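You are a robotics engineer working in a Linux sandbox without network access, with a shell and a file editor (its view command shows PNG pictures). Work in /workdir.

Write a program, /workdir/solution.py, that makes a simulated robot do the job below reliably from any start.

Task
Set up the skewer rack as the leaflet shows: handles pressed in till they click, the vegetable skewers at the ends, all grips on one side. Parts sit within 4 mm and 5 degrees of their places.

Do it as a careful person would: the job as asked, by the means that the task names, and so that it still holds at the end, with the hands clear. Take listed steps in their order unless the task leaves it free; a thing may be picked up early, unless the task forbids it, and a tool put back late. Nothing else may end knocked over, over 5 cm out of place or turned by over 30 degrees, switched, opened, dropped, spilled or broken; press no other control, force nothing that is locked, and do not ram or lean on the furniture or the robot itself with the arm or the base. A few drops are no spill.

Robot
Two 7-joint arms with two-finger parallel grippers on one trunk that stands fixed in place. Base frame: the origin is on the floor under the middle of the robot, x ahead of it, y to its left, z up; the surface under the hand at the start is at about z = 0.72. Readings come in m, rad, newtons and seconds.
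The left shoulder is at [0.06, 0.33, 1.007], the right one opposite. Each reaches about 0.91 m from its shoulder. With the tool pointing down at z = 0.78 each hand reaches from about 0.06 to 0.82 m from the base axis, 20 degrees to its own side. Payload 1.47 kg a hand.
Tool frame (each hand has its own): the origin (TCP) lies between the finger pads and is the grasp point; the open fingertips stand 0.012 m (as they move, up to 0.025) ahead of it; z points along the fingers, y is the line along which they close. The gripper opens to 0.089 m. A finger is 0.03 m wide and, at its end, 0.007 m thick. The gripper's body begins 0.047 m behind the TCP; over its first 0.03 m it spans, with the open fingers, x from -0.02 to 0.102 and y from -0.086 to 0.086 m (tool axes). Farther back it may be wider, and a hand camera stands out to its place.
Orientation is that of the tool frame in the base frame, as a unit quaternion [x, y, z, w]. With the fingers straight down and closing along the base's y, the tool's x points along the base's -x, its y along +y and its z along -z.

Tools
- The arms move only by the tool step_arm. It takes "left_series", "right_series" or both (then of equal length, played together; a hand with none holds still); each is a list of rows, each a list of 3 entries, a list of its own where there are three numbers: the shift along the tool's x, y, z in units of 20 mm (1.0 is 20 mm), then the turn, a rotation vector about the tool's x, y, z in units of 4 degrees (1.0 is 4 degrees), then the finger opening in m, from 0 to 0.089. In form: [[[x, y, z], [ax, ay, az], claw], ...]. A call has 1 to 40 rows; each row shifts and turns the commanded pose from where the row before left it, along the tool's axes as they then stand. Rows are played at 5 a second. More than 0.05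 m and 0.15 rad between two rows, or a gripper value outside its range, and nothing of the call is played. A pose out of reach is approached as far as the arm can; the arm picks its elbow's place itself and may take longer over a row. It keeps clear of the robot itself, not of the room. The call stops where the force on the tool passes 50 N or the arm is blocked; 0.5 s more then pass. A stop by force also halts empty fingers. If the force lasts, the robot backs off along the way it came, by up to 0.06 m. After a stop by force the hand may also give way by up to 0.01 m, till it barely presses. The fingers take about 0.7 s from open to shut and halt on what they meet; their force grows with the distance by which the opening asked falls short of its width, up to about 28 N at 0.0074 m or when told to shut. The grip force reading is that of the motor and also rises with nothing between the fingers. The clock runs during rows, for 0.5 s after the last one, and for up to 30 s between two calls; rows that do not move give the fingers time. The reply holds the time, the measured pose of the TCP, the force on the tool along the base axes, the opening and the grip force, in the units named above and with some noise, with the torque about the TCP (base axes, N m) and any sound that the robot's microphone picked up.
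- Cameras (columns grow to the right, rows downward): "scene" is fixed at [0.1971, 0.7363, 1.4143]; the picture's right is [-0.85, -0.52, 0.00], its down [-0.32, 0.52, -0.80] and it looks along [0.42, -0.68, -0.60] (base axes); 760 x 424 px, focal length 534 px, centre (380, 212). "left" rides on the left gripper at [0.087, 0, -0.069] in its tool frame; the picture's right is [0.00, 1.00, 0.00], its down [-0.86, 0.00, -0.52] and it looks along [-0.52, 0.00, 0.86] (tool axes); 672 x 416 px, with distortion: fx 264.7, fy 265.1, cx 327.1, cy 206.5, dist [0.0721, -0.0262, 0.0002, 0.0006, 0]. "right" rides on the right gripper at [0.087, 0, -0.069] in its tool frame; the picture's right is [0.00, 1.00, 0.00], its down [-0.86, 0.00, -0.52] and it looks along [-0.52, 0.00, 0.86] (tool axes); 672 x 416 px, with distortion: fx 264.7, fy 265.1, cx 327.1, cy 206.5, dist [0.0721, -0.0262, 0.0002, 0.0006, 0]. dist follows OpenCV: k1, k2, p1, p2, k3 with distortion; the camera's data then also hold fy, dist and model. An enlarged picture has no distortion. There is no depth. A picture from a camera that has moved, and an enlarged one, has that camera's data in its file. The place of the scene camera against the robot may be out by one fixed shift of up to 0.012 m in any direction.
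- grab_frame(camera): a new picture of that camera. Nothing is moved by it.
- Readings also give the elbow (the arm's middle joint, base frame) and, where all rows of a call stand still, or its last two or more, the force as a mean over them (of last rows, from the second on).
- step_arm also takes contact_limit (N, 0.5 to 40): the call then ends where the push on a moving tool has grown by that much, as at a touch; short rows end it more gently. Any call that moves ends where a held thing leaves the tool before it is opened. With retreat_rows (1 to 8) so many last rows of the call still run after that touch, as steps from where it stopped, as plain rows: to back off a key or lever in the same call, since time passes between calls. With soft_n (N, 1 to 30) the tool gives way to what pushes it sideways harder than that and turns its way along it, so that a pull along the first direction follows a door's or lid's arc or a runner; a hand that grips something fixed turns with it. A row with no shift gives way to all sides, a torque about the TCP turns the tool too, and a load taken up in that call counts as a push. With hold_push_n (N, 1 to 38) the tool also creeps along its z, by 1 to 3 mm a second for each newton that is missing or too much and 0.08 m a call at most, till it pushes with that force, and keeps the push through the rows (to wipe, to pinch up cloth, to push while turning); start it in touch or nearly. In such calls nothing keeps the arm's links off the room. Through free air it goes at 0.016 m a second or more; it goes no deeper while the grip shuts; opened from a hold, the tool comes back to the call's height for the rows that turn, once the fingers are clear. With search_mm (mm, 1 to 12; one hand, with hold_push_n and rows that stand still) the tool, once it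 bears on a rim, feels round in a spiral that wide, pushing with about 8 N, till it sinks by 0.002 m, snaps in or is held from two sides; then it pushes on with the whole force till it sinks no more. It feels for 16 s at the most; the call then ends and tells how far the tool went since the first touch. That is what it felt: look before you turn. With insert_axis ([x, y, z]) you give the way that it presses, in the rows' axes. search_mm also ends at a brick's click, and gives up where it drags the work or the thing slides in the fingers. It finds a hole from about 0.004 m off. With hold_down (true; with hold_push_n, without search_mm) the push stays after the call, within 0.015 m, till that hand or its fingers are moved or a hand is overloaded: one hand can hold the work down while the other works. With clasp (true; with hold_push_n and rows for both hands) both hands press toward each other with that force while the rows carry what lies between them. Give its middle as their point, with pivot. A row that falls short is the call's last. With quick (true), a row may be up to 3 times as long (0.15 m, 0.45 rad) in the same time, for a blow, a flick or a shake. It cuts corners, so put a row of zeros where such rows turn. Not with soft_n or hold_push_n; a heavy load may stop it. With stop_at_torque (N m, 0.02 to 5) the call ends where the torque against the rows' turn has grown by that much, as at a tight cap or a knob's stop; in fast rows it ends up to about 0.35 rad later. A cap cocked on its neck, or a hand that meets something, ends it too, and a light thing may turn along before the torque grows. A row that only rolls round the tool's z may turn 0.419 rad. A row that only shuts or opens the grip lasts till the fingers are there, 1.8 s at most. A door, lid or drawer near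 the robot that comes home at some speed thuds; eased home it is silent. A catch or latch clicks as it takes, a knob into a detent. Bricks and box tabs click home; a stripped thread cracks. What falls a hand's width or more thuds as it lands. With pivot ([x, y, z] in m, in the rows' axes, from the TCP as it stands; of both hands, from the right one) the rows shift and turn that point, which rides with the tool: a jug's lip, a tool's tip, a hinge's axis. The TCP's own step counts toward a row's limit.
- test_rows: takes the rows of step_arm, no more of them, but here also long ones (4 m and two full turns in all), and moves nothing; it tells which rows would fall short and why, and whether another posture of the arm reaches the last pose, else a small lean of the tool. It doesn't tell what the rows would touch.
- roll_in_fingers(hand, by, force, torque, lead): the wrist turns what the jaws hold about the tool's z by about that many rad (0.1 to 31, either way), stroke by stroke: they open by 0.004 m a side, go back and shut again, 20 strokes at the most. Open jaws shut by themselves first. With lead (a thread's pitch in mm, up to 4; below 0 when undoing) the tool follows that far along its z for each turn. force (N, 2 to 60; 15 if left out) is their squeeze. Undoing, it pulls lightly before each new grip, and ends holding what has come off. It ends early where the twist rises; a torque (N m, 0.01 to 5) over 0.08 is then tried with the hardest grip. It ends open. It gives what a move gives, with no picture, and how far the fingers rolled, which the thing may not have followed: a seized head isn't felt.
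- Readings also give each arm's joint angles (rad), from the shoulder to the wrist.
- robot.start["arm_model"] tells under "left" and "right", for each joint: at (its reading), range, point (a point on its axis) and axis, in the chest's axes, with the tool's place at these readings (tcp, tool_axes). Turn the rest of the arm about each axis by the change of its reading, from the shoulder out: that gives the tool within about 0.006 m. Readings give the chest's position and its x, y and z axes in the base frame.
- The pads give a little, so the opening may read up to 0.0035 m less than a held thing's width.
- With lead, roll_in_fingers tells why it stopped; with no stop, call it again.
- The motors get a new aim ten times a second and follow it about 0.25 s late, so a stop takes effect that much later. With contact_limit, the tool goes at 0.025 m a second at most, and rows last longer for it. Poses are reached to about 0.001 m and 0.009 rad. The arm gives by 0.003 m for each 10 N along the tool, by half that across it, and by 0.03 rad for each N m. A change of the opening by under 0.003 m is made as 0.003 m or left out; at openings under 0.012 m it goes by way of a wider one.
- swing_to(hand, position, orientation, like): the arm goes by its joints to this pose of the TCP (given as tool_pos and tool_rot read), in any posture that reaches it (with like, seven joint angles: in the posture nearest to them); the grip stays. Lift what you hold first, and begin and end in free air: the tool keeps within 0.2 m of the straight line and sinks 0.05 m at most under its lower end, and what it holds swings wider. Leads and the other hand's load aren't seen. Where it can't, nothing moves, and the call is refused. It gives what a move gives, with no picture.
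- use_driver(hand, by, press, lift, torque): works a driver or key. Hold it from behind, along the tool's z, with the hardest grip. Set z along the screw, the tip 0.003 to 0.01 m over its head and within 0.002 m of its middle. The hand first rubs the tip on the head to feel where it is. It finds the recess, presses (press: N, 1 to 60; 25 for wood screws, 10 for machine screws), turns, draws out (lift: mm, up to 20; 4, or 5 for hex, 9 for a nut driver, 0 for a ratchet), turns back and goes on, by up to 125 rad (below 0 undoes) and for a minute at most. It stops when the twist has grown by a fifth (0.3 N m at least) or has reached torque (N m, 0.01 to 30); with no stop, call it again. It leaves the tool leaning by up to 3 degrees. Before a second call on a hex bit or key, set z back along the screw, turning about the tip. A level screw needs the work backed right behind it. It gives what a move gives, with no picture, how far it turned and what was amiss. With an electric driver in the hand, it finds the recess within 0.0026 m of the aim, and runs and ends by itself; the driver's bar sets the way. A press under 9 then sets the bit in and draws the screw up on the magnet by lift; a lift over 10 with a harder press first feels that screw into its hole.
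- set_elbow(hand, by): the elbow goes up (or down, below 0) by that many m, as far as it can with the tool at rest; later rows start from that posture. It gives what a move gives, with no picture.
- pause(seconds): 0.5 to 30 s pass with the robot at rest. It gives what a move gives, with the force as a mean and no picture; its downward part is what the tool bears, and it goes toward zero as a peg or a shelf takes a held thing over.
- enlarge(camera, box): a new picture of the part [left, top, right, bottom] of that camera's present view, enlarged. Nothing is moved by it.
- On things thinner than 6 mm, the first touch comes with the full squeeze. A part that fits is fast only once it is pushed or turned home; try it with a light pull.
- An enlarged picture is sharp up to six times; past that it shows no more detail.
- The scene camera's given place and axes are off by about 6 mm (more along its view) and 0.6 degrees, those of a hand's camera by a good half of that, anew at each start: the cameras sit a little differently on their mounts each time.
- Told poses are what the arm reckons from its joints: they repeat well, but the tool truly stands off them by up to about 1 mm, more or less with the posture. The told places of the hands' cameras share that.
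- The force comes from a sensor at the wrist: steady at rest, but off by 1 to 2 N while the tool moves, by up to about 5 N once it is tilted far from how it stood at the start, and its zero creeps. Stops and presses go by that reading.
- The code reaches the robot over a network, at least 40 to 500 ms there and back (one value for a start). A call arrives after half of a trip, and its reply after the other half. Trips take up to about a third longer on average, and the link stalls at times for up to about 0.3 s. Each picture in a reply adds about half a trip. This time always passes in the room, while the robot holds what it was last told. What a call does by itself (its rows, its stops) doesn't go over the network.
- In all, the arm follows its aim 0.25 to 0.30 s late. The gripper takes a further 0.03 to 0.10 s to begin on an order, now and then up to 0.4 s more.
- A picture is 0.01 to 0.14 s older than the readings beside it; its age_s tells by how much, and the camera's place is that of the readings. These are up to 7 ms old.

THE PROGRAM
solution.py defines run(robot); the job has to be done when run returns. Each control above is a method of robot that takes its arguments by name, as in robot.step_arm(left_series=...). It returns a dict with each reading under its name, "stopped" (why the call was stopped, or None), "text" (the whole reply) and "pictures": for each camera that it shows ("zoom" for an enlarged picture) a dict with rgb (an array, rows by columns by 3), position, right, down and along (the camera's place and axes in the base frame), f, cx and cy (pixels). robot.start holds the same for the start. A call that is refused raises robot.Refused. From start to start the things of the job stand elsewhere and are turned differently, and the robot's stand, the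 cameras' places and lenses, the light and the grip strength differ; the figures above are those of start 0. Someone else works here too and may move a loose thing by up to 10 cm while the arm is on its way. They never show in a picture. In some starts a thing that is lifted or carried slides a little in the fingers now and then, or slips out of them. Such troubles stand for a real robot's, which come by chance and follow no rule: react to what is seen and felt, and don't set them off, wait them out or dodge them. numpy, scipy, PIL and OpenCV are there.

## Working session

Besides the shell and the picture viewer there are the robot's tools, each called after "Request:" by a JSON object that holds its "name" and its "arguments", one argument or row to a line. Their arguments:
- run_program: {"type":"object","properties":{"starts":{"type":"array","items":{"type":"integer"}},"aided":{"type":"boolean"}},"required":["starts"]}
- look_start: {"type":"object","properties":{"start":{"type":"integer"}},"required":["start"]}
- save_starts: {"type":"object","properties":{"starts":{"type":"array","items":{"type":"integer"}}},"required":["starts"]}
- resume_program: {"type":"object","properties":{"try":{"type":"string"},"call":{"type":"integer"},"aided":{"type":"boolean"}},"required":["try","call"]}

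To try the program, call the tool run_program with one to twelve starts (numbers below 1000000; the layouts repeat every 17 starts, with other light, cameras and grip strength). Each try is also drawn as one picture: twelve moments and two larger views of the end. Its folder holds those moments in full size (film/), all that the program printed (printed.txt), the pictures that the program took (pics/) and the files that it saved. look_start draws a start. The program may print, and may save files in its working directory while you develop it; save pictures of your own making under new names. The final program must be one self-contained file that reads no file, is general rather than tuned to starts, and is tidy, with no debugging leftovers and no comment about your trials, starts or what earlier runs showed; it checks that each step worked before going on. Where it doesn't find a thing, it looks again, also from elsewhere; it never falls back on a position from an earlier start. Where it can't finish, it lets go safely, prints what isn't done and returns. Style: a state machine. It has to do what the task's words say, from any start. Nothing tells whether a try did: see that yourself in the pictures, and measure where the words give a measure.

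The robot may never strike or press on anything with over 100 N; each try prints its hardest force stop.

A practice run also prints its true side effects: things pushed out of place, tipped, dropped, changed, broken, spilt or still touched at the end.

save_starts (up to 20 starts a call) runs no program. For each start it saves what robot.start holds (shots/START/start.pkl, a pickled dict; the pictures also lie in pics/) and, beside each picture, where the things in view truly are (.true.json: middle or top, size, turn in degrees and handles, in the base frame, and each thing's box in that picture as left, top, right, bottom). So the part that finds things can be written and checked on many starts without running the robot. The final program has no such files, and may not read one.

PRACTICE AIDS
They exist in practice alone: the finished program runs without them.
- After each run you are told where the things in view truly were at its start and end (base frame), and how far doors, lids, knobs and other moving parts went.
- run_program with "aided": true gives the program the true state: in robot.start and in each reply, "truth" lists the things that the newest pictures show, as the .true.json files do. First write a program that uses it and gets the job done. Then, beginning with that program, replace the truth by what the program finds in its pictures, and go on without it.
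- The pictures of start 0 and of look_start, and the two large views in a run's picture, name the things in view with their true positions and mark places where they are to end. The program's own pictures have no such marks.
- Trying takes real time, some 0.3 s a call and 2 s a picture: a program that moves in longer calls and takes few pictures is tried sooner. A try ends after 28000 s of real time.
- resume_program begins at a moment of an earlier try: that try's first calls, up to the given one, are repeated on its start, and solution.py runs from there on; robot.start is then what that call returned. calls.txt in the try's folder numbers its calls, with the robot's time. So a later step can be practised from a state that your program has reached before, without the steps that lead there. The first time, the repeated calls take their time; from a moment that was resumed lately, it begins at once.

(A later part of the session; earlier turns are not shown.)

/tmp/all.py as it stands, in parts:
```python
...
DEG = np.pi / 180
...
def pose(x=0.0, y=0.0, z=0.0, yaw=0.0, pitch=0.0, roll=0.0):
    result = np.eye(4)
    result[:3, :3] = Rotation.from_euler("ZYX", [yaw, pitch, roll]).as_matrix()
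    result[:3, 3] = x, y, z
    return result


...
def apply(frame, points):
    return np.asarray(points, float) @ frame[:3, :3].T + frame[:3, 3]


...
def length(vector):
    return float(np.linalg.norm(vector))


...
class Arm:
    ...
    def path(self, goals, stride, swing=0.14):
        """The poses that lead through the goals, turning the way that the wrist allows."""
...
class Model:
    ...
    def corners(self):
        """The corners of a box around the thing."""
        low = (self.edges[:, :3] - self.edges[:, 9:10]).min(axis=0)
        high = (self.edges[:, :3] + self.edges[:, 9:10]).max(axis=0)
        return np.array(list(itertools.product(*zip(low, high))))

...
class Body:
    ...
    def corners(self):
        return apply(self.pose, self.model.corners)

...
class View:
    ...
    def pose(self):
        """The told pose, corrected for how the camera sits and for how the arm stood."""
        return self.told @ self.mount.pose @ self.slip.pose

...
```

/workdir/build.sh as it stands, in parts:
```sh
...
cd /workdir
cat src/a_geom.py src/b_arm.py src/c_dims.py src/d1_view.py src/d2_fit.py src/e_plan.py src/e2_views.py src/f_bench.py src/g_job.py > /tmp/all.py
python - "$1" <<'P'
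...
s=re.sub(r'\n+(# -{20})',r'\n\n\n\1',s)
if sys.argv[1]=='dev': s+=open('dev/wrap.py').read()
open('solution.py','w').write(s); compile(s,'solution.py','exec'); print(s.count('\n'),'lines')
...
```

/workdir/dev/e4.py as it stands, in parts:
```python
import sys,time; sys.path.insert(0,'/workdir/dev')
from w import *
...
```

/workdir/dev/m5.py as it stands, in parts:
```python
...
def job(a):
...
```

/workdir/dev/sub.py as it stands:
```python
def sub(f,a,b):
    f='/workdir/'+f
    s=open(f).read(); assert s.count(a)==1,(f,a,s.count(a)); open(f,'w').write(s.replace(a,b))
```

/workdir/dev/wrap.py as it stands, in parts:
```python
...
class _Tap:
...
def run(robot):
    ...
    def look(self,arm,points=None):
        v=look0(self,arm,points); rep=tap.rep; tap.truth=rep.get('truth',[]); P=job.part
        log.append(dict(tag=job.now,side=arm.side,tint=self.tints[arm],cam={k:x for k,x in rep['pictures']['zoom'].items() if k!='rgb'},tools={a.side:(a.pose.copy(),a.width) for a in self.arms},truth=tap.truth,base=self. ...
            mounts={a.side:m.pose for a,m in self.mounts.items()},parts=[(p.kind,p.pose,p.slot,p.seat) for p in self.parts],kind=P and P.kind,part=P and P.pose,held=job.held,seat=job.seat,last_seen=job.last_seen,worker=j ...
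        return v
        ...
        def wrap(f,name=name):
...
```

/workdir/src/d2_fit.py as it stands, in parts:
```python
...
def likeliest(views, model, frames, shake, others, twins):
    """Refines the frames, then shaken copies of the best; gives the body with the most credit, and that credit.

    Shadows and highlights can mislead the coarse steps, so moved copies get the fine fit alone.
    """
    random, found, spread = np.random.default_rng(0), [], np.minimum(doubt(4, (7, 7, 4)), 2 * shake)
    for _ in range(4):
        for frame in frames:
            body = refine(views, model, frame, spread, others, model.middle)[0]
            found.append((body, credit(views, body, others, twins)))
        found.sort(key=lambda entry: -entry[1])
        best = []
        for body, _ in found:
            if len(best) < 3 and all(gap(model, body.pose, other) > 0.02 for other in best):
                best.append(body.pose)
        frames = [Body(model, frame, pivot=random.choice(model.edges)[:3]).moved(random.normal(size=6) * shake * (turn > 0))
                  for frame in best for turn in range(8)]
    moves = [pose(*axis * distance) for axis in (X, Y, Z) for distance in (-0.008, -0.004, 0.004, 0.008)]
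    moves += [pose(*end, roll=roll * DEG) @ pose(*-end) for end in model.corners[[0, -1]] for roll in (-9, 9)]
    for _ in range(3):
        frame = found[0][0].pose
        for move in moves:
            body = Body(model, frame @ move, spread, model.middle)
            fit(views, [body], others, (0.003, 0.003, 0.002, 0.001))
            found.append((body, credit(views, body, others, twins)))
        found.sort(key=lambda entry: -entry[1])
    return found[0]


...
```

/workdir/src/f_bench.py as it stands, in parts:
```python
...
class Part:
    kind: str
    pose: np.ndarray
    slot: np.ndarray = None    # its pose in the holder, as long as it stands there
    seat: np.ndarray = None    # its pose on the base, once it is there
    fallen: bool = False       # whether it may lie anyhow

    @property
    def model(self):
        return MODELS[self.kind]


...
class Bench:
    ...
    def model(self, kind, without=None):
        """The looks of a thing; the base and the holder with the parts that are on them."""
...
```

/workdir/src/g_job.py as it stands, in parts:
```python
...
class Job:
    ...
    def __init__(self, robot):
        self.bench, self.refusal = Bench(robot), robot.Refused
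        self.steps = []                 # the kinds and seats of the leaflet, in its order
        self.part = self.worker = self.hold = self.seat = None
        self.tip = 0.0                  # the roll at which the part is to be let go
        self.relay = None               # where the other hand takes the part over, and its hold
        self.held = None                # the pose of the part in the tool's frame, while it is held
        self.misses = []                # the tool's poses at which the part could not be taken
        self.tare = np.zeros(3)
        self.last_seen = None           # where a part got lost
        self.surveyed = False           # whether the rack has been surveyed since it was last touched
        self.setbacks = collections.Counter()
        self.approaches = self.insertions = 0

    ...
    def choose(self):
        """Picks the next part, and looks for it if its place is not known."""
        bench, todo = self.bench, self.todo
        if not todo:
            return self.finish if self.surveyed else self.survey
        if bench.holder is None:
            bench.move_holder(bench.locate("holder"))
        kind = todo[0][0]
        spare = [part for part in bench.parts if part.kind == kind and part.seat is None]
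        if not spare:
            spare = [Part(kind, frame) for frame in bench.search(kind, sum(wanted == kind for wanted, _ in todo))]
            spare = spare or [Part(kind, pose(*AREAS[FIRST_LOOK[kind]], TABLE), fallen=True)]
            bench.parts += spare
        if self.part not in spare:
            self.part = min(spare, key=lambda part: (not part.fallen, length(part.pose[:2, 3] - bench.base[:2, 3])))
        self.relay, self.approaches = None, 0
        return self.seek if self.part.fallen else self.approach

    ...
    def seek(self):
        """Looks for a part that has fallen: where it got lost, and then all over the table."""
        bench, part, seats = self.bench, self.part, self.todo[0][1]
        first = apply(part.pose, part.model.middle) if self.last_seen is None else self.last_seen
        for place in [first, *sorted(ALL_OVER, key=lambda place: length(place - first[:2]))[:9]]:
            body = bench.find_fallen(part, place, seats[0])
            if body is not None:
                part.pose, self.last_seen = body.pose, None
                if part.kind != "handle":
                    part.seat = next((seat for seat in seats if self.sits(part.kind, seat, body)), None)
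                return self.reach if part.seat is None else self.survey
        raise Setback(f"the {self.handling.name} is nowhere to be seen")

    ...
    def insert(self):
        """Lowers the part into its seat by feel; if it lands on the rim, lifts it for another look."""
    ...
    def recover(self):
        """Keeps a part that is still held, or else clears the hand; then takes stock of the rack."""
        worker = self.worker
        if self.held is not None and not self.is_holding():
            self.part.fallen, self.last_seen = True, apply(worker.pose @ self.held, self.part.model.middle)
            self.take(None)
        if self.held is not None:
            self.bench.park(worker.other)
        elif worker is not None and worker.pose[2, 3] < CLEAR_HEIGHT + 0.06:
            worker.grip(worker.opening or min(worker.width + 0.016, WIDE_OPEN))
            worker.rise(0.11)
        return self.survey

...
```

```bash
cd /workdir; cat src/c_dims.py src/e_plan.py src/e2_views.py; cat dev/lint.py dev/sub.py; python dev/lint.py
```

```text
# ---------------------------------------------------------------------------------------- parts
# The frame of a part lies in the middle of its foot, with x along it. That of a skewer lies in
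# the middle of its grip, with x toward the tip.

BASE = (0.116, 0.082, 0.022)      # half length, half width, height
EAR = (0.140, 0.042)              # half length over the ears, half width of an ear
RECESS = (0.104, 0.060, 0.008)    # half length, half width, height of its floor
SLOT_Y = 0.071
HOLE = (0.128, 0.030)
PAN = (0.102, 0.058, 0.026)
RAIL = (0.108, 0.0015, 0.060)
NOTCHES = (-0.085, -0.051, -0.017, 0.017, 0.051, 0.085)
HANDLE_GRIP_HEIGHT = 0.068        # above the tips of the pins
FOOD = (0.049, 0.160)             # from the middle of a skewer's grip
SKEWER_TIP = 0.202

# What tells an edge (any contrast, warmer inside, darker inside) or a surface in a picture.
CONTRAST, WARMER, DARKER, RED, WOOD, GREENS, BROWN, BLACK, GREY = range(9)
COLOURS = {RED: ((-14, 16), (0.22, 2), (0.12, 2)),     # hue, saturation, brightness
           WOOD: ((25, 64), (0.2, 2), (0.25, 2)),
           GREENS: ((60, 115), (0.35, 2), (0.12, 2)),
           BROWN: ((15, 32), (0.27, 2), (0.1, 0.78)),
           BLACK: ((-360, 360), (-1, 0.22), (-1, 0.45)),
           GREY: ((-360, 360), (-1, 0.2), (0.25, 2))}
X, Y, Z = np.eye(3)
CORNER, MARKING, ROUND = np.cos(45 * DEG), 0.0, -1.0


class Model:
    """What a thing looks like: points on its edges, coloured points, and boxes that hide things.

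    An edge is a thin rod. It shows where its outline faces within a spread of its outward direction.
    """

    def __init__(self, period=np.pi):
        self.period = period               # of its looks, as it turns on the table
        self.edges = np.zeros((0, 13))     # point, tangent, outward, radius, spread, cue, scatter
        self.patches = np.zeros((0, 4))    # point, cue
        self.boxes = np.zeros((0, 2, 3))

    def edge(self, start, end, cue, outward=Z, spread=CORNER, radius=0.0, scatter=0.0003, spacing=0.005):
        start, end = np.array(start, float), np.array(end, float)
        count = max(1, round(length(end - start) / spacing))
        points = start + np.outer((np.arange(count) + 0.5) / count, end - start)
        common = np.r_[unit(end - start), unit(np.array(outward, float)), radius, spread, cue, scatter]
        self.edges = np.vstack([self.edges, np.c_[points, np.tile(common, (count, 1))]])

    def rod(self, start, end, radius, cue, **options):
        self.edge(start, end, cue, spread=ROUND, radius=radius, **options)

    def ring(self, centre, axis, size, cue, facing, count=12, **options):
        """A circle; facing tells whether it is the upper (1) or lower (-1) rim of a disc, or flat (0)."""
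        first = unit(np.cross(axis, (0.1, 1.0, 0.2)))
        for angle in np.arange(count) * 2 * np.pi / count:
            radial = np.cos(angle) * first + np.sin(angle) * np.cross(axis, first)
            point, half = centre + size * radial, 1e-4 * np.cross(axis, radial)
            self.edge(point - half, point + half, cue, radial + facing * axis, CORNER if facing else MARKING, **options)

    def prism(self, corners, low, high, cue, radius=0.0, **options):
        """An upright solid over a counter-clockwise polygon, with edges rounded by the radius."""
        corners = np.c_[corners, np.zeros(len(corners))]
        sides = unit(np.roll(corners, -1, 0) - corners)
        normals = np.cross(sides, Z)
        for index, (start, end) in enumerate(zip(corners, np.roll(corners, -1, 0))):
            inset, trim = radius * normals[index], radius * sides[index]
            for level, facing in ((low + radius, -1), (high - radius, 1)):
                self.edge(start - inset + trim + level * Z, end - inset - trim + level * Z, cue,
                          normals[index] + facing * Z, radius=radius, **options)
            if np.cross(sides[index - 1], sides[index])[2] > 0.9:
                outward = normals[index - 1] + normals[index]
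                self.edge(start - radius * outward + (low + radius) * Z, start - radius * outward + (high - radius) * Z,
                          cue, outward, radius=radius, **options)

    def box(self, low, high):
        self.boxes = np.concatenate([self.boxes, np.sort([low, high], axis=0)[None]])

    def paint(self, xs, ys, zs, cue):
        self.patches = np.vstack([self.patches, [(*point, cue) for point in itertools.product(xs, ys, zs)]])

    def include(self, other, frame):
        """Adds another model, shifted and turned by right angles."""
        turn, edges = frame[:3, :3].T, other.edges
        self.edges = np.vstack([self.edges, np.c_[apply(frame, edges[:, :3]), edges[:, 3:6] @ turn, edges[:, 6:9] @ turn, edges[:, 9:]]])
        self.patches = np.vstack([self.patches, np.c_[apply(frame, other.patches[:, :3]), other.patches[:, 3]]])
        self.boxes = np.concatenate([self.boxes, np.sort(apply(frame, other.boxes), axis=1)])
        return self

    def corners(self):
        """The corners of a box around the thing."""
        low = (self.edges[:, :3] - self.edges[:, 9:10]).min(axis=0)
        high = (self.edges[:, :3] + self.edges[:, 9:10]).max(axis=0)
        return np.array(list(itertools.product(*zip(low, high))))

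    def middle(self):
        return self.corners.mean(axis=0)

    def filling(self, margin=0.0):
        """Points on the edges and all through the boxes, grown by the margin."""
        return np.vstack([self.edges[:, :3]] + [
            list(itertools.product(*(np.linspace(low, high, int((high - low) / 0.01) + 2) for low, high in box.T)))
            for box in self.boxes + np.array([[-margin], [margin]])])


def rectangle(x, y, half_length, half_width):
    return np.array([(1, -1), (1, 1), (-1, 1), (-1, -1)]) * (half_length, half_width) + (x, y)


def base_model():
    model, (body, width, top) = Model(), BASE
    half = np.array([(body, -width), (body, -EAR[1]), (EAR[0], -EAR[1]), EAR, (body, EAR[1]), (body, width)])
    model.prism(np.vstack([half, -half]), 0, top, WARMER, radius=0.0015, spacing=0.007)
    model.box((-body, -width, 0), (body, width, RECESS[2]))
    for side in (-1, 1):
        model.box((-body, side * RECESS[1], 0), (body, side * width, top))
        model.box((side * RECESS[0], -width, 0), (side * body, width, top))
        model.box((side * body, -EAR[1], 0), (side * EAR[0], EAR[1], top))
        model.paint(np.linspace(-0.1, 0.1, 12), [side * 0.078], [top], RED)
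        model.paint([side * 0.11, side * 0.134], np.linspace(-0.02, 0.02, 3), [top], RED)
        for other in (-1, 1):
            model.ring(np.array([side * HOLE[0], other * HOLE[1], top - 0.0008]), Z, 0.0033, DARKER, 0, count=8)
    model.paint(np.linspace(-0.08, 0.08, 5), np.linspace(-0.04, 0.04, 3), [RECESS[2]], RED)
    return model


def holder_model():
    model = Model(period=2 * np.pi)
    model.prism(rectangle(0, 0, 0.116, 0.070), 0, 0.006, CONTRAST, radius=0.001, spacing=0.008)
    model.box((-0.116, -0.070, 0), (0.116, 0.070, 0.006))
    blocks = [(0, y, 0.116, 0.011) for y in (0.002, 0.057)] + [(x, -0.056, 0.042, 0.012) for x in (-0.06, 0.06)]
    for x, y, half_length, half_width in blocks:
        model.prism(rectangle(x, y, half_length, half_width), 0, 0.020, CONTRAST, radius=0.001, spacing=0.01)
        model.box((x - half_length, y - half_width, 0), (x + half_length, y + half_width, 0.020))
        model.paint(x + np.linspace(-0.9, 0.9, 6) * half_length, y + np.array([-0.007, 0.007]), [0.020], WOOD)
    model.paint(np.linspace(-0.105, 0.105, 6), (-0.026, 0.03), [0.006], WOOD)
    for y, side in itertools.product((0.002, 0.057), (-1, 1)):
        start, end = ((x, y + side * 0.002, 0.020) for x in (-RAIL[0], RAIL[0]))
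        model.edge(start, end, DARKER, side * Y, MARKING, spacing=0.008)
    return model


def pan_model():
    model, (long, wide, top), bend, wall = Model(), PAN, 0.010, 0.0007
    for angle in np.arange(4) * np.pi / 2:
        outward, along = np.round(pose(yaw=angle)[:3, :2].T)
        reach, half = abs(outward @ PAN), abs(along @ PAN) - bend
        middle = (reach - wall) * outward + (top - wall) * Z
        model.rod(middle - half * along, middle + half * along, wall, CONTRAST, scatter=0.0006, spacing=0.008)
        foot = (reach - 0.005) * outward + 0.005 * Z
        model.edge(foot - half * along, foot + half * along, CONTRAST, outward - Z, radius=0.005,
                   scatter=0.001, spacing=0.016)
        floor = (reach - 0.007) * outward + 0.003 * Z
        model.edge(floor - half * along, floor + half * along, CONTRAST, outward, MARKING, scatter=0.002, spacing=0.016)
        model.box(reach * outward - half * along, (reach - 0.002) * outward + half * along + top * Z)
        centre = middle + half * along - (bend - wall) * outward
        arc = [centre + (bend - wall) * (np.cos(turn) * outward + np.sin(turn) * along) for turn in np.linspace(0, np.pi / 2, 4)]
        for start, end in itertools.pairwise(arc):
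            model.rod(start, end, wall, CONTRAST, scatter=0.0008)
    model.box((-long, -wide, 0), (long, wide, 0.003))
    model.paint(np.linspace(-0.08, 0.08, 5), np.linspace(-0.04, 0.04, 3), [0.003], GREY)
    return model


def rail_model():
    model, (long, half, top) = Model(), RAIL
    notch = [(0.007, 0), (0.0034, -0.0036), (0.0034, -0.011), (-0.0034, -0.011), (-0.0034, -0.0036), (-0.007, 0)]
    outline = [(-long, 0), (long, 0), (long, top)]
    outline += [(x + dx, top + dz) for x in NOTCHES[::-1] for dx, dz in notch] + [(-long, top)]
    outline = np.array([(x, 0, z) for x, z in outline])
    for start, end in zip(outline, np.roll(outline, -1, 0)):
        outward = np.cross(Y, unit(end - start))
        for face in (-half * Y, half * Y):
            if outward[2] > 0.5:
                model.edge(start + face, end + face, CONTRAST, face, MARKING, spacing=0.007)
            else:
                model.edge(start + face, end + face, CONTRAST, outward + unit(face), spacing=0.004 + 0.016 * abs(outward[2]))
    model.box((-long, -half, 0), (long, half, top - 0.011))
    return model


def handle_model():
    model, top, bend = Model(), HANDLE_GRIP_HEIGHT, 0.008
    model.rod((-0.019, 0, top), (0.019, 0, top), 0.008, DARKER, spacing=0.004)
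    model.box((-0.021, -0.0065, top - 0.0065), (0.021, 0.0065, top + 0.0065))
    model.paint(np.linspace(-0.017, 0.017, 6), [0], [top], BLACK)
    for side in (-1, 1):
        foot = side * HOLE[1] * X
        model.ring(np.array([side * 0.018, 0, top]), side * X, 0.005, DARKER, 1, radius=0.003, scatter=0.0005)
        model.rod(foot + 0.002 * Z, foot + 0.012 * Z, 0.003, CONTRAST, spacing=0.004)
        model.rod(foot + 0.017 * Z, foot + (top - bend) * Z, 0.003, CONTRAST, spacing=0.004)
        model.ring(foot + 0.013 * Z, Z, 0.006, CONTRAST, -1)
        model.ring(foot + 0.0155 * Z, Z, 0.006, CONTRAST, 1)
        model.box(foot + (-0.0028, -0.0028, 0), foot + (0.0028, 0.0028, top - bend))
        model.box(foot + (-0.0052, -0.0052, 0.0125), foot + (0.0052, 0.0052, 0.016))
        arc = [foot + (side * bend * (np.cos(turn) - 1), 0, top + bend * (np.sin(turn) - 1)) for turn in np.linspace(0, np.pi / 3, 3)]
        for start, end in itertools.pairwise(arc):
            model.rod(start, end, 0.003, CONTRAST, scatter=0.0006)
    return model


def skewer_model(colour, pitch, slice_width):
    model = Model(period=2 * np.pi)
    model.rod(-0.018 * X, 0.018 * X, 0.006, WARMER, spacing=0.004)
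    model.box((-0.020, -0.005, -0.005), (0.020, 0.005, 0.005))
    model.paint(np.linspace(-0.016, 0.016, 9), [0], [0.005], BROWN)
    for side in (-1, 1):
        model.ring(side * 0.018 * X, side * X, 0.004, WARMER, 1, radius=0.002)
        for start, end in ((0.023, FOOD[0] - 0.003), (FOOD[1] + 0.004, SKEWER_TIP - 0.010)):
            model.edge((start, side * 0.0025, 0), (end, side * 0.0025, 0), CONTRAST, side * Y, MARKING, scatter=0.0006)
    food = Model()
    food.prism(rectangle(np.mean(FOOD), 0, np.ptp(FOOD) / 2, 0.011), -0.011, 0.011, WARMER, radius=0.004, scatter=0.0015)
    model.include(food, pose())
    model.box((FOOD[0], -0.010, -0.010), (FOOD[1], 0.010, 0.010))
    model.paint(np.mean(FOOD) + pitch * np.arange(-1.5, 2), (-0.005, 0, 0.005), [0.010], colour)
    for index, side, (face, along) in itertools.product((-1, 0, 1), (-1, 1), ((Y, Z), (-Y, Z), (Z, Y), (-Z, Y))):
        middle = (np.mean(FOOD) + index * pitch + side * slice_width / 2) * X + 0.0097 * face
        model.edge(middle - 0.007 * along, middle + 0.007 * along, CONTRAST, X, MARKING, scatter=0.001, spacing=0.007)
    return model


def hand_model(width, with_camera):
    """Only the boxes of a gripper, for what it hides."""
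    model, tip = Model(), FINGERTIP + 0.001 - 1.55 * width ** 2
    for side in (-1, 1):
        model.box((-0.017, side * (width / 2 - 0.001), tip - 0.042), (0.017, side * (width / 2 + 0.010), tip))
        model.box((-0.019, side * width / 2, -0.06), (0.019, side * (width / 2 + 0.019), tip - 0.028))
        model.box((-0.020, -side * 0.002, -0.10), (0.020, side * (width / 2 + 0.042), -0.042))
    if with_camera:
        model.box((-0.040, -0.052, -0.32), (0.040, 0.052, -0.06))
        model.box((0.070, -0.021, -0.108), (0.120, 0.021, -0.057))
        model.box((0.030, -0.009, -0.18), (0.110, 0.009, -0.09))
    return model


def fingertips_model():
    """The tips of the wide open fingers, as their own hand's camera sees them."""
    model, inner, outer = Model(), WIDE_OPEN / 2, WIDE_OPEN / 2 + 0.0079
    for side in (-1, 1):
        for start, end, outward in (((0.015, inner + 0.002, 0.0105), (0.015, outer - 0.001, 0.0105), X + Z),
                                    ((0.015, outer, 0.0085), (0.015, outer, -0.0055), X + Y),
                                    ((0.011, inner, 0.0102), (-0.011, inner, 0.0102), Z - Y),
                                    ((-0.014, inner, 0.007), (-0.014, inner, -0.017), -X - Y)):
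            start, end, outward = np.array([start, end, outward]) * (1, side, 1)
            model.edge(start, end, CONTRAST, outward, spacing=length(end - start) / 7)
    return model


MODELS = {"base": base_model(), "holder": holder_model(), "pan": pan_model(), "rail": rail_model(),
          "handle": handle_model(), "lamb": skewer_model(RED, 0.030, 0.0075),
          "vegetable": skewer_model(GREENS, 0.031, 0.012), "fingertips": fingertips_model()}
STOWED = {"rail": [pose(0, y, 0.006) for y in (0.002, 0.057)],       # where the holder keeps its parts
          "handle": [pose(x, -0.056, 0.007) for x in (-0.06, 0.06)]}


# -------------------------------------------------------------------------- how to hold a part

def wall_hold(x, y, top, depth, flip, pitch):
    """The tool's pose on an upright wall; the pads' lowest corner is this deep below its top."""
    frame = pose(x, y, top - depth + PAD_HALF_WIDTH * abs(np.sin(pitch)), flip, 0, np.pi)
    return frame @ pose(x=0.4 * depth * np.sin(pitch), pitch=pitch) @ pose(z=-FINGERTIP)


def bar_hold(x, z, overlap, flip, pitch, roll):
    """The tool's pose on a level bar; the fingertips reach this far past its axis."""
    return pose(x, 0, z, flip, 0, np.pi + roll) @ pose(pitch=pitch) @ pose(z=overlap - FINGERTIP)


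def holds(kind, fallen):
    """The ways to hold a part for seating it, as (cost, pose of the tool in the part's frame).

    A part that has fallen may call for awkward ones.
    """
    flips, found = (0.0, np.pi), []
    if kind == "pan":
        for side, flip, pitch, x in itertools.product((-1, 1), flips, range(0, 45, 5), (0, 0.02, 0.04)):
            depth = 0.017 + 0.005 * np.sin(pitch * DEG)
            hold = wall_hold(-x * np.cos(flip), side * 0.057, PAN[2], depth, flip, pitch * DEG)
            found.append(((pitch / 25) ** 2 + (x / 0.025) ** 2, hold))
    elif kind == "rail":
        for flip, pitch, x in itertools.product(flips, range(-10, 40, 5), (0, -0.03, 0.03) if fallen else (0,)):
            found.append(((pitch / 20) ** 2 + (x / 0.03) ** 2, wall_hold(x, 0, RAIL[2], 0.029, flip, pitch * DEG)))
    elif kind == "handle":
        for flip, pitch, roll in itertools.product(flips, range(-10, 25, 5), range(-30, 35, 5)):
            hold = bar_hold(0, HANDLE_GRIP_HEIGHT, 0.019, flip, pitch * DEG, roll * DEG)
            found.append(((pitch / 15) ** 2 + (roll / 15) ** 2, hold))
    else:
        for flip, pitch, roll in itertools.product(flips[:1 + fallen], range(-16 * fallen, 20, 4), range(-16, 20, 4)):
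            overlap = 0.009 - PAD_HALF_WIDTH * abs(np.sin(pitch * DEG)) - 0.018 * abs(np.sin(roll * DEG))
            if overlap > 0.0038:
                hold = bar_hold(0.002, 0, overlap, flip, pitch * DEG, roll * DEG)
                found.append(((pitch / 12) ** 2 + (roll / 12) ** 2 + flip, hold))
    return sorted(found, key=lambda entry: entry[0])


def flat_holds(kind):
    """The ways to pick up what lies on its side: a rail by its edges, a handle by a post."""
    found = []
    for face, flip, side in itertools.product((-1, 1), (0, np.pi), (-1, 1)):
        onto = pose(roll=face * np.pi / 2) @ pose(yaw=flip)
        if kind == "rail":
            found += [((x / 0.04) ** 2, pose(side * x, 0, RAIL[2] / 2) @ onto @ pose(z=-0.0135)) for x in (0.03, 0.05)]
        else:
            for z, pitch, roll in itertools.product((0.035, 0.047), (-20, 0, 20), (-25, 0, 25)):
                lean = pose(yaw=np.pi / 2, roll=roll * DEG) @ pose(pitch=pitch * DEG)
                hold = pose(side * HOLE[1], 0, z) @ onto @ lean @ pose(z=0.007 - FINGERTIP)
                found.append(((pitch / 20) ** 2 + (roll / 20) ** 2 + 20 * z, hold))
    return found


def meeting_places(giver):
    """Poses in the air at which a part leans toward the arm that is to take it over."""
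    return [pose(0.46, 0, TABLE + 0.19, yaw * DEG, 0, giver.sign * 45 * DEG) @ pose(yaw=flip)
            for yaw, flip in itertools.product((0, -20, 20), (0, np.pi))]


def base_holds():
    """The ways to take the base by one of its walls."""
    sides = [wall_hold(0, y, BASE[2], 0.011, flip, pitch * DEG)
             for y, flip, pitch in itertools.product((-SLOT_Y, SLOT_Y), (0, np.pi), (0, 10))]
    ends = [pose(x, yaw=np.pi / 2) @ wall_hold(0, 0, BASE[2], 0.011, flip, 0)
            for x, flip in itertools.product((-0.122, 0.122), (0, np.pi))]
    return sides + ends


def leaflet_steps(base, left, right):
    """The parts in the leaflet's order, each with the poses on the base that it may have.

    Of two like parts the far one comes first, and the skewers' grips face the right arm.
    """
    def far_first(points, arm):
        return sorted(points, key=lambda point: -length(apply(base, point) - arm.shoulder))

    floor, flips = RECESS[2], (0, np.pi)
    steps = [("pan", [pose(0, 0, floor, flip) for flip in flips])]
    for point in far_first([(0, -SLOT_Y, floor), (0, SLOT_Y, floor)], left):
        steps.append(("rail", [pose(*point, flip) for flip in flips]))
    for point in far_first([(-HOLE[0], 0, 0.009), (HOLE[0], 0, 0.009)], left):
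        steps.append(("handle", [pose(*point, flip - np.pi / 2) for flip in flips]))
    side = far_first([-Y, Y], right)[1][1]
    for kind, notches in (("lamb", NOTCHES[1:-1]), ("vegetable", (NOTCHES[0], NOTCHES[-1]))):
        for point in far_first([(x, side * np.mean(FOOD), 0.058) for x in notches], right):
            steps.append((kind, [pose(*point, -side * np.pi / 2)]))
    return steps


def lead_in(goal):
    """The pose from which the open fingers slide onto a hold, as nearly from above as they can."""
    return shifted(goal, 0.032 * unit(UP - goal[2, 1] * goal[:3, 1]))


def effort(arm, frame):
    """The strain of working at a pose and just above it."""
    return max(arm.strain(frame), arm.strain(raised(frame, 0.08))) if frame[2, 2] < -0.5 else np.inf


def crowding(hand, frame, obstacles):
    """A cost for how many points of the obstacles, and of the table, lie within the hand at a pose."""
    lowest = min(apply(frame, list(itertools.product(*box.T)))[:, 2].min() for box in hand.boxes)
    return 2 * np.sqrt(Body(hand, frame).contains(obstacles, 0.001).sum()) + 1000 * max(0.0, TABLE - lowest)


def best_plan(arm, ways, opening, source, places, around_source, around_places, misses=()):
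    """The cost of the best way to take a part from its source to one of the places, its hold and that place.

    It shuns the tool's poses at which the part has been missed before.
    """
    hand, plans = hand_model(opening, with_camera=True), [(np.inf, None, None)]
    for cost, hold in ways:
        grasp = source @ hold
        cost += effort(arm, grasp) + sum(3 for miss in misses if length(between(miss, grasp) / doubt(15, 12)) < 1)
        if np.isfinite(cost):
            cost += crowding(hand, grasp, around_source)
            for place in places:
                strain = effort(arm, place @ hold) + 0.1 * abs(arm.twist(place @ hold) - arm.twist(grasp))
                if np.isfinite(strain):
                    plans.append((cost + strain + crowding(hand, place @ hold, around_places), hold, place))
    return min(plans, key=lambda plan: plan[0])
# ------------------------------------------------------------------------------ where to look from

CAMERA_PLACE = np.array([0.087, 0.0, -0.069])    # in the tool's frame
CAMERA_AXES = np.array([[0, 1, 0], [-0.856, 0, -0.517], [-0.517, 0, 0.856]]).T
SIGHT_ANGLES = np.array([22, 36, 50]) * DEG      # from the tool's z, across what the fingers leave free


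def sighted(orientation, target, distance, angle=SIGHT_ANGLES[0]):
    """The tool's pose, turned as given, from which its camera has the target in clear sight."""
    frame, sight = orientation.copy(), np.array([-np.sin(angle), 0.0, np.cos(angle)])
    frame[:3, 3] = target - orientation[:3, :3] @ (CAMERA_PLACE + distance * sight)
    return frame


def view_from_above(arm, target, distance, twist, lean=0.0):
    """A pose that looks down on the target, leaning outward as asked or as the reach needs."""
    span = target - arm.shoulder
    bearing = np.arctan2(span[1], span[0])
    across = np.array([np.sin(bearing), -np.cos(bearing), 0.0])
    for angle in sorted(np.arange(0, 56, 5) * DEG, key=lambda angle: abs(angle - lean)):
        frame = sighted(tool_pose(target, across * angle, bearing + np.pi + twist), target, distance)
        if arm.strain(frame) < 0.6:
            return frame
    raise Setback(f"the {arm.side} arm cannot look at that place")


def side_views(arm, work, target, along):
    """Poses that watch, from the arm's own side, a tool at work on a part lying along a direction; best first."""
    worker, found = apply(work, HAND_OUTLINE), []
    azimuths, spins = arm.sign * np.arange(40, 170, 10) * DEG, np.arange(-80, 100, 20) * DEG
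    for azimuth, elevation, spin, angle in itertools.product(azimuths, (40 * DEG, 48 * DEG), spins, SIGHT_ANGLES):
        orientation = pose(yaw=azimuth + np.pi, pitch=elevation, roll=spin) @ pose(pitch=angle + np.pi / 2)
        end_on = abs(np.cos(azimuth) * along[0] + np.sin(azimuth) * along[1])
        for distance in (0.30, 0.35, 0.40):
            frame = sighted(orientation, target, distance, angle)
            outline = apply(frame, HAND_OUTLINE)
            wrist = frame[:3, 3] - WRIST_BEHIND * frame[:3, 2]
            room = np.linalg.norm(outline[:, None, :2] - worker[None, :, :2], axis=2).min()
            if (outline[:, 2].min() < CLEAR_HEIGHT + 0.015 or outline[:, 0].max() > 0.8 or room < 0.08
                    or arm.sign * wrist[1] < 0.15 or arm.stretch(frame) < 0.28):
                continue
            way = length(frame[:3, 3] - arm.pose[:3, 3]) + 0.1 * abs(arm.twist(frame) - arm.twist(arm.pose))
            found.append((3 * end_on ** 4 + arm.strain(frame) + 0.3 * abs(np.sin(spin)) + 0.5 * angle + 5 * distance + way, frame))
    return [frame for cost, frame in sorted(found, key=lambda entry: entry[0]) if np.isfinite(cost)]
import ast,builtins,sys,re
s=open('/workdir/solution.py').read().split('# ---- development wrapper')[0]; t=ast.parse(s)
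names={n.id for n in ast.walk(t) if isinstance(n,ast.Name) and isinstance(n.ctx,ast.Store)}|{n.name for n in ast.walk(t) if isinstance(n,(ast.FunctionDef,ast.ClassDef))}|{n.arg for n in ast.walk(t) if isinstance(n,ast.arg)}|{(a.asname or a.name) for n in ast.walk(t) if isinstance(n,(ast.Import,ast.ImportFrom)) for a in n.names}|{n.name for n in ast.walk(t) if isinstance(n,ast.ExceptHandler)}
used={n.id for n in ast.walk(t) if isinstance(n,ast.Name) and isinstance(n.ctx,ast.Load)}; attrs={n.attr for n in ast.walk(t) if isinstance(n,ast.Attribute) and isinstance(n.ctx,ast.Load)}
print('undefined',used-names-set(dir(builtins))); print('unused',names-used-attrs-{'_','run','__init__'})
st={n.attr for n in ast.walk(t) if isinstance(n,ast.Attribute) and isinstance(n.ctx,ast.Store)}
print('attrs never read',st-attrs)
own={n.attr for n in ast.walk(t) if isinstance(n,ast.Attribute) and re.fullmatch(r'(self|bench|worker|watcher|arm|view|part|handling|body|self\.bench|self\.worker|self\.handling)',ast.unparse(n.value))}
print('attrs never set',own-st-names); print('long lines',[i+1 for i,l in enumerate(s.split('\n')) if len(l)>125], s.count('\n'))
def sub(f,a,b):
    f='/workdir/'+f
    s=open(f).read(); assert s.count(a)==1,(f,a,s.count(a)); open(f,'w').write(s.replace(a,b))
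undefined set()
unused {None}
attrs never read set()
attrs never set set()
long lines [361, 435, 474, 682, 734, 801, 1051, 1111, 1218, 1303, 1312, 1718] 1813
```

```bash
cd /workdir; cat > /tmp/ed.py <<'E'
import sys; sys.path.insert(0,'/workdir/dev')
from sub import sub
sub('src/f_bench.py','''    fallen: bool = False       # whether it may lie anyhow
''','''    fallen: bool = False       # whether it may lie anyhow
    lost: np.ndarray = None    # the point at which the fingers were found to have lost it
''')
sub('src/g_job.py','''        self.last_seen = None           # where a part got lost
''','')
sub('src/g_job.py','''        if self.part not in spare:
            self.part = min(spare, key=lambda part: (not part.fallen, length(part.pose[:2, 3] - bench.base[:2, 3])))
''','''        self.part = min(spare, key=lambda part: (not part.fallen, length(part.pose[:2, 3] - bench.base[:2, 3])))
''')
sub('src/g_job.py','first = apply(part.pose, part.model.middle) if self.last_seen is None else self.last_seen','first = apply(part.pose, part.model.middle) if part.lost is None else part.lost')
sub('src/g_job.py','part.pose, self.last_seen = body.pose, None','part.pose, part.lost = body.pose, None')
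sub('src/g_job.py','self.part.fallen, self.last_seen = True,','self.part.fallen, self.part.lost = True,')
sub('src/d2_fit.py','''    moves += [pose(*end, roll=roll * DEG) @ pose(*-end) for end in model.corners[[0, -1]] for roll in (-9, 9)]
''','''    moves += [pose(*end, roll=share * shake[3]) @ pose(*-end) for end in model.corners[[0, -1]] for share in (-0.45, 0.45)]
''')
sub('dev/wrap.py','last_seen=job.last_seen','last_seen=P and P.lost')
E
python /tmp/ed.py; ./build.sh final; awk 'length>120{print FILENAME":"FNR": "length}' src/*.py | wc -l;  awk 'length>120{print FILENAME":"FNR": "$0}' src/*.py
```

```text
1810 lines
27
src/c_dims.py:83:         self.edges = np.vstack([self.edges, np.c_[apply(frame, edges[:, :3]), edges[:, 3:6] @ turn, edges[:, 6:9] @ turn, edges[:, 9:]]])
src/c_dims.py:157:         arc = [centre + (bend - wall) * (np.cos(turn) * outward + np.sin(turn) * along) for turn in np.linspace(0, np.pi / 2, 4)]
src/c_dims.py:177:                 model.edge(start + face, end + face, CONTRAST, outward + unit(face), spacing=0.004 + 0.016 * abs(outward[2]))
src/c_dims.py:196:         arc = [foot + (side * bend * (np.cos(turn) - 1), 0, top + bend * (np.sin(turn) - 1)) for turn in np.linspace(0, np.pi / 3, 3)]
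src/c_dims.py:212:     food.prism(rectangle(np.mean(FOOD), 0, np.ptp(FOOD) / 2, 0.011), -0.011, 0.011, WARMER, radius=0.004, scatter=0.0015)
src/d1_view.py:149:         values = sample(self.slopes, self.project(points[:, None] + (stride[:, None] * steps)[..., None] * normals[:, None])[0])
src/d1_view.py:201:         pixels = np.moveaxis(self.focal * local[:, :2] / np.maximum(local[:, 2:], 1e-3), 1, 2) + self.centre.astype(np.float32)
src/d1_view.py:207:             scores += np.minimum(values[..., 0] * (weight.real / size) + values[..., 1] * (weight.imag / size), 1) @ size
src/d2_fit.py:51:         scores = likeness(views, body, others, body.moved(moves), blur)[0] - 0.004 * np.sum((moves / body.spread) ** 2, axis=1)
src/d2_fit.py:115:         frames = [Body(model, frame, pivot=random.choice(model.edges)[:3]).moved(random.normal(size=6) * shake * (turn > 0))
src/d2_fit.py:118:     moves += [pose(*end, roll=share * shake[3]) @ pose(*-end) for end in model.corners[[0, -1]] for share in (-0.45, 0.45)]
src/e2_views.py:43:             found.append((3 * end_on ** 4 + arm.strain(frame) + 0.3 * abs(np.sin(spin)) + 0.5 * angle + 5 * distance + way, frame))
src/f_bench.py:58:         return [Body(part.model, self.base @ part.seat) for part in self.parts if part.seat is not None and part is not without]
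src/f_bench.py:144:             self.mounts[arm] = Body(None, inverse(tips.pose @ lens) @ lens, doubt(0.3, 0.4), apply(inverse(lens), 0.003 * Z))
src/f_bench.py:159:         for area, twist in [(first, -90), (first, 0), (first, 90)] + [(area, twist) for area in areas for twist in (-90, 0)]:
src/f_bench.py:165:             for body, score in sorted((refine([view], model, frame, spread, others) for frame in frames), key=lambda entry: -entry[1]):
src/f_bench.py:197:                 frames += sweep(views[-3:], model, raised(turn, -apply(turn, model.corners)[:, 2].min()), target, radius,
src/f_bench.py:209:                 body, rival = refine([view], model, turned_like(found, frame, model), np.maximum(spread, RESTING), others)
src/f_bench.py:250:             view = self.look_down(arm, raised(found, BASE[2])[:3, 3], 0.27, twist * DEG, lean * DEG, apply(found, self.model("base").corners))
src/f_bench.py:259:         if any(length(view.slip.departure() / POSTURE_DOUBT) > 8 for view in views) or support(views, base, self.rack()) < FAIR:
src/g_job.py:81:         return [(kind, seats) for kind, seats in self.steps if not any(seat is each for seat in seats for each in filled)]
src/g_job.py:125:         for part in [part for part in bench.parts if part.seat is not None and (part.kind in SKEWERS or part is self.part)]:
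src/g_job.py:185:         around = np.vstack([apply(body.pose, body.model.filling()) for body in bench.fixtures(part) + bench.loose(part)])
src/g_job.py:190:             plans.append((*best_plan(arm, ways, opening, part.pose, places, around, beside_seat, self.misses), arm, None))
src/g_job.py:195:                 cost, hold, meeting = best_plan(arm, flat_holds(part.kind), flat.opening, part.pose, meeting_places(arm),
src/g_job.py:358:         if not self.surveyed and (gap(base.model, rack.pose, base.pose) > 0.008 or support([side], rack, [part]) < FAINT):
src/g_job.py:397:         side_step = 0.0012 * np.array([(0, 0, 0), (0, 0, 0), (0, 1, 0), (0, -1, 0), (1, 0, 0), (-1, 0, 0)])[self.insertions % 6]
```

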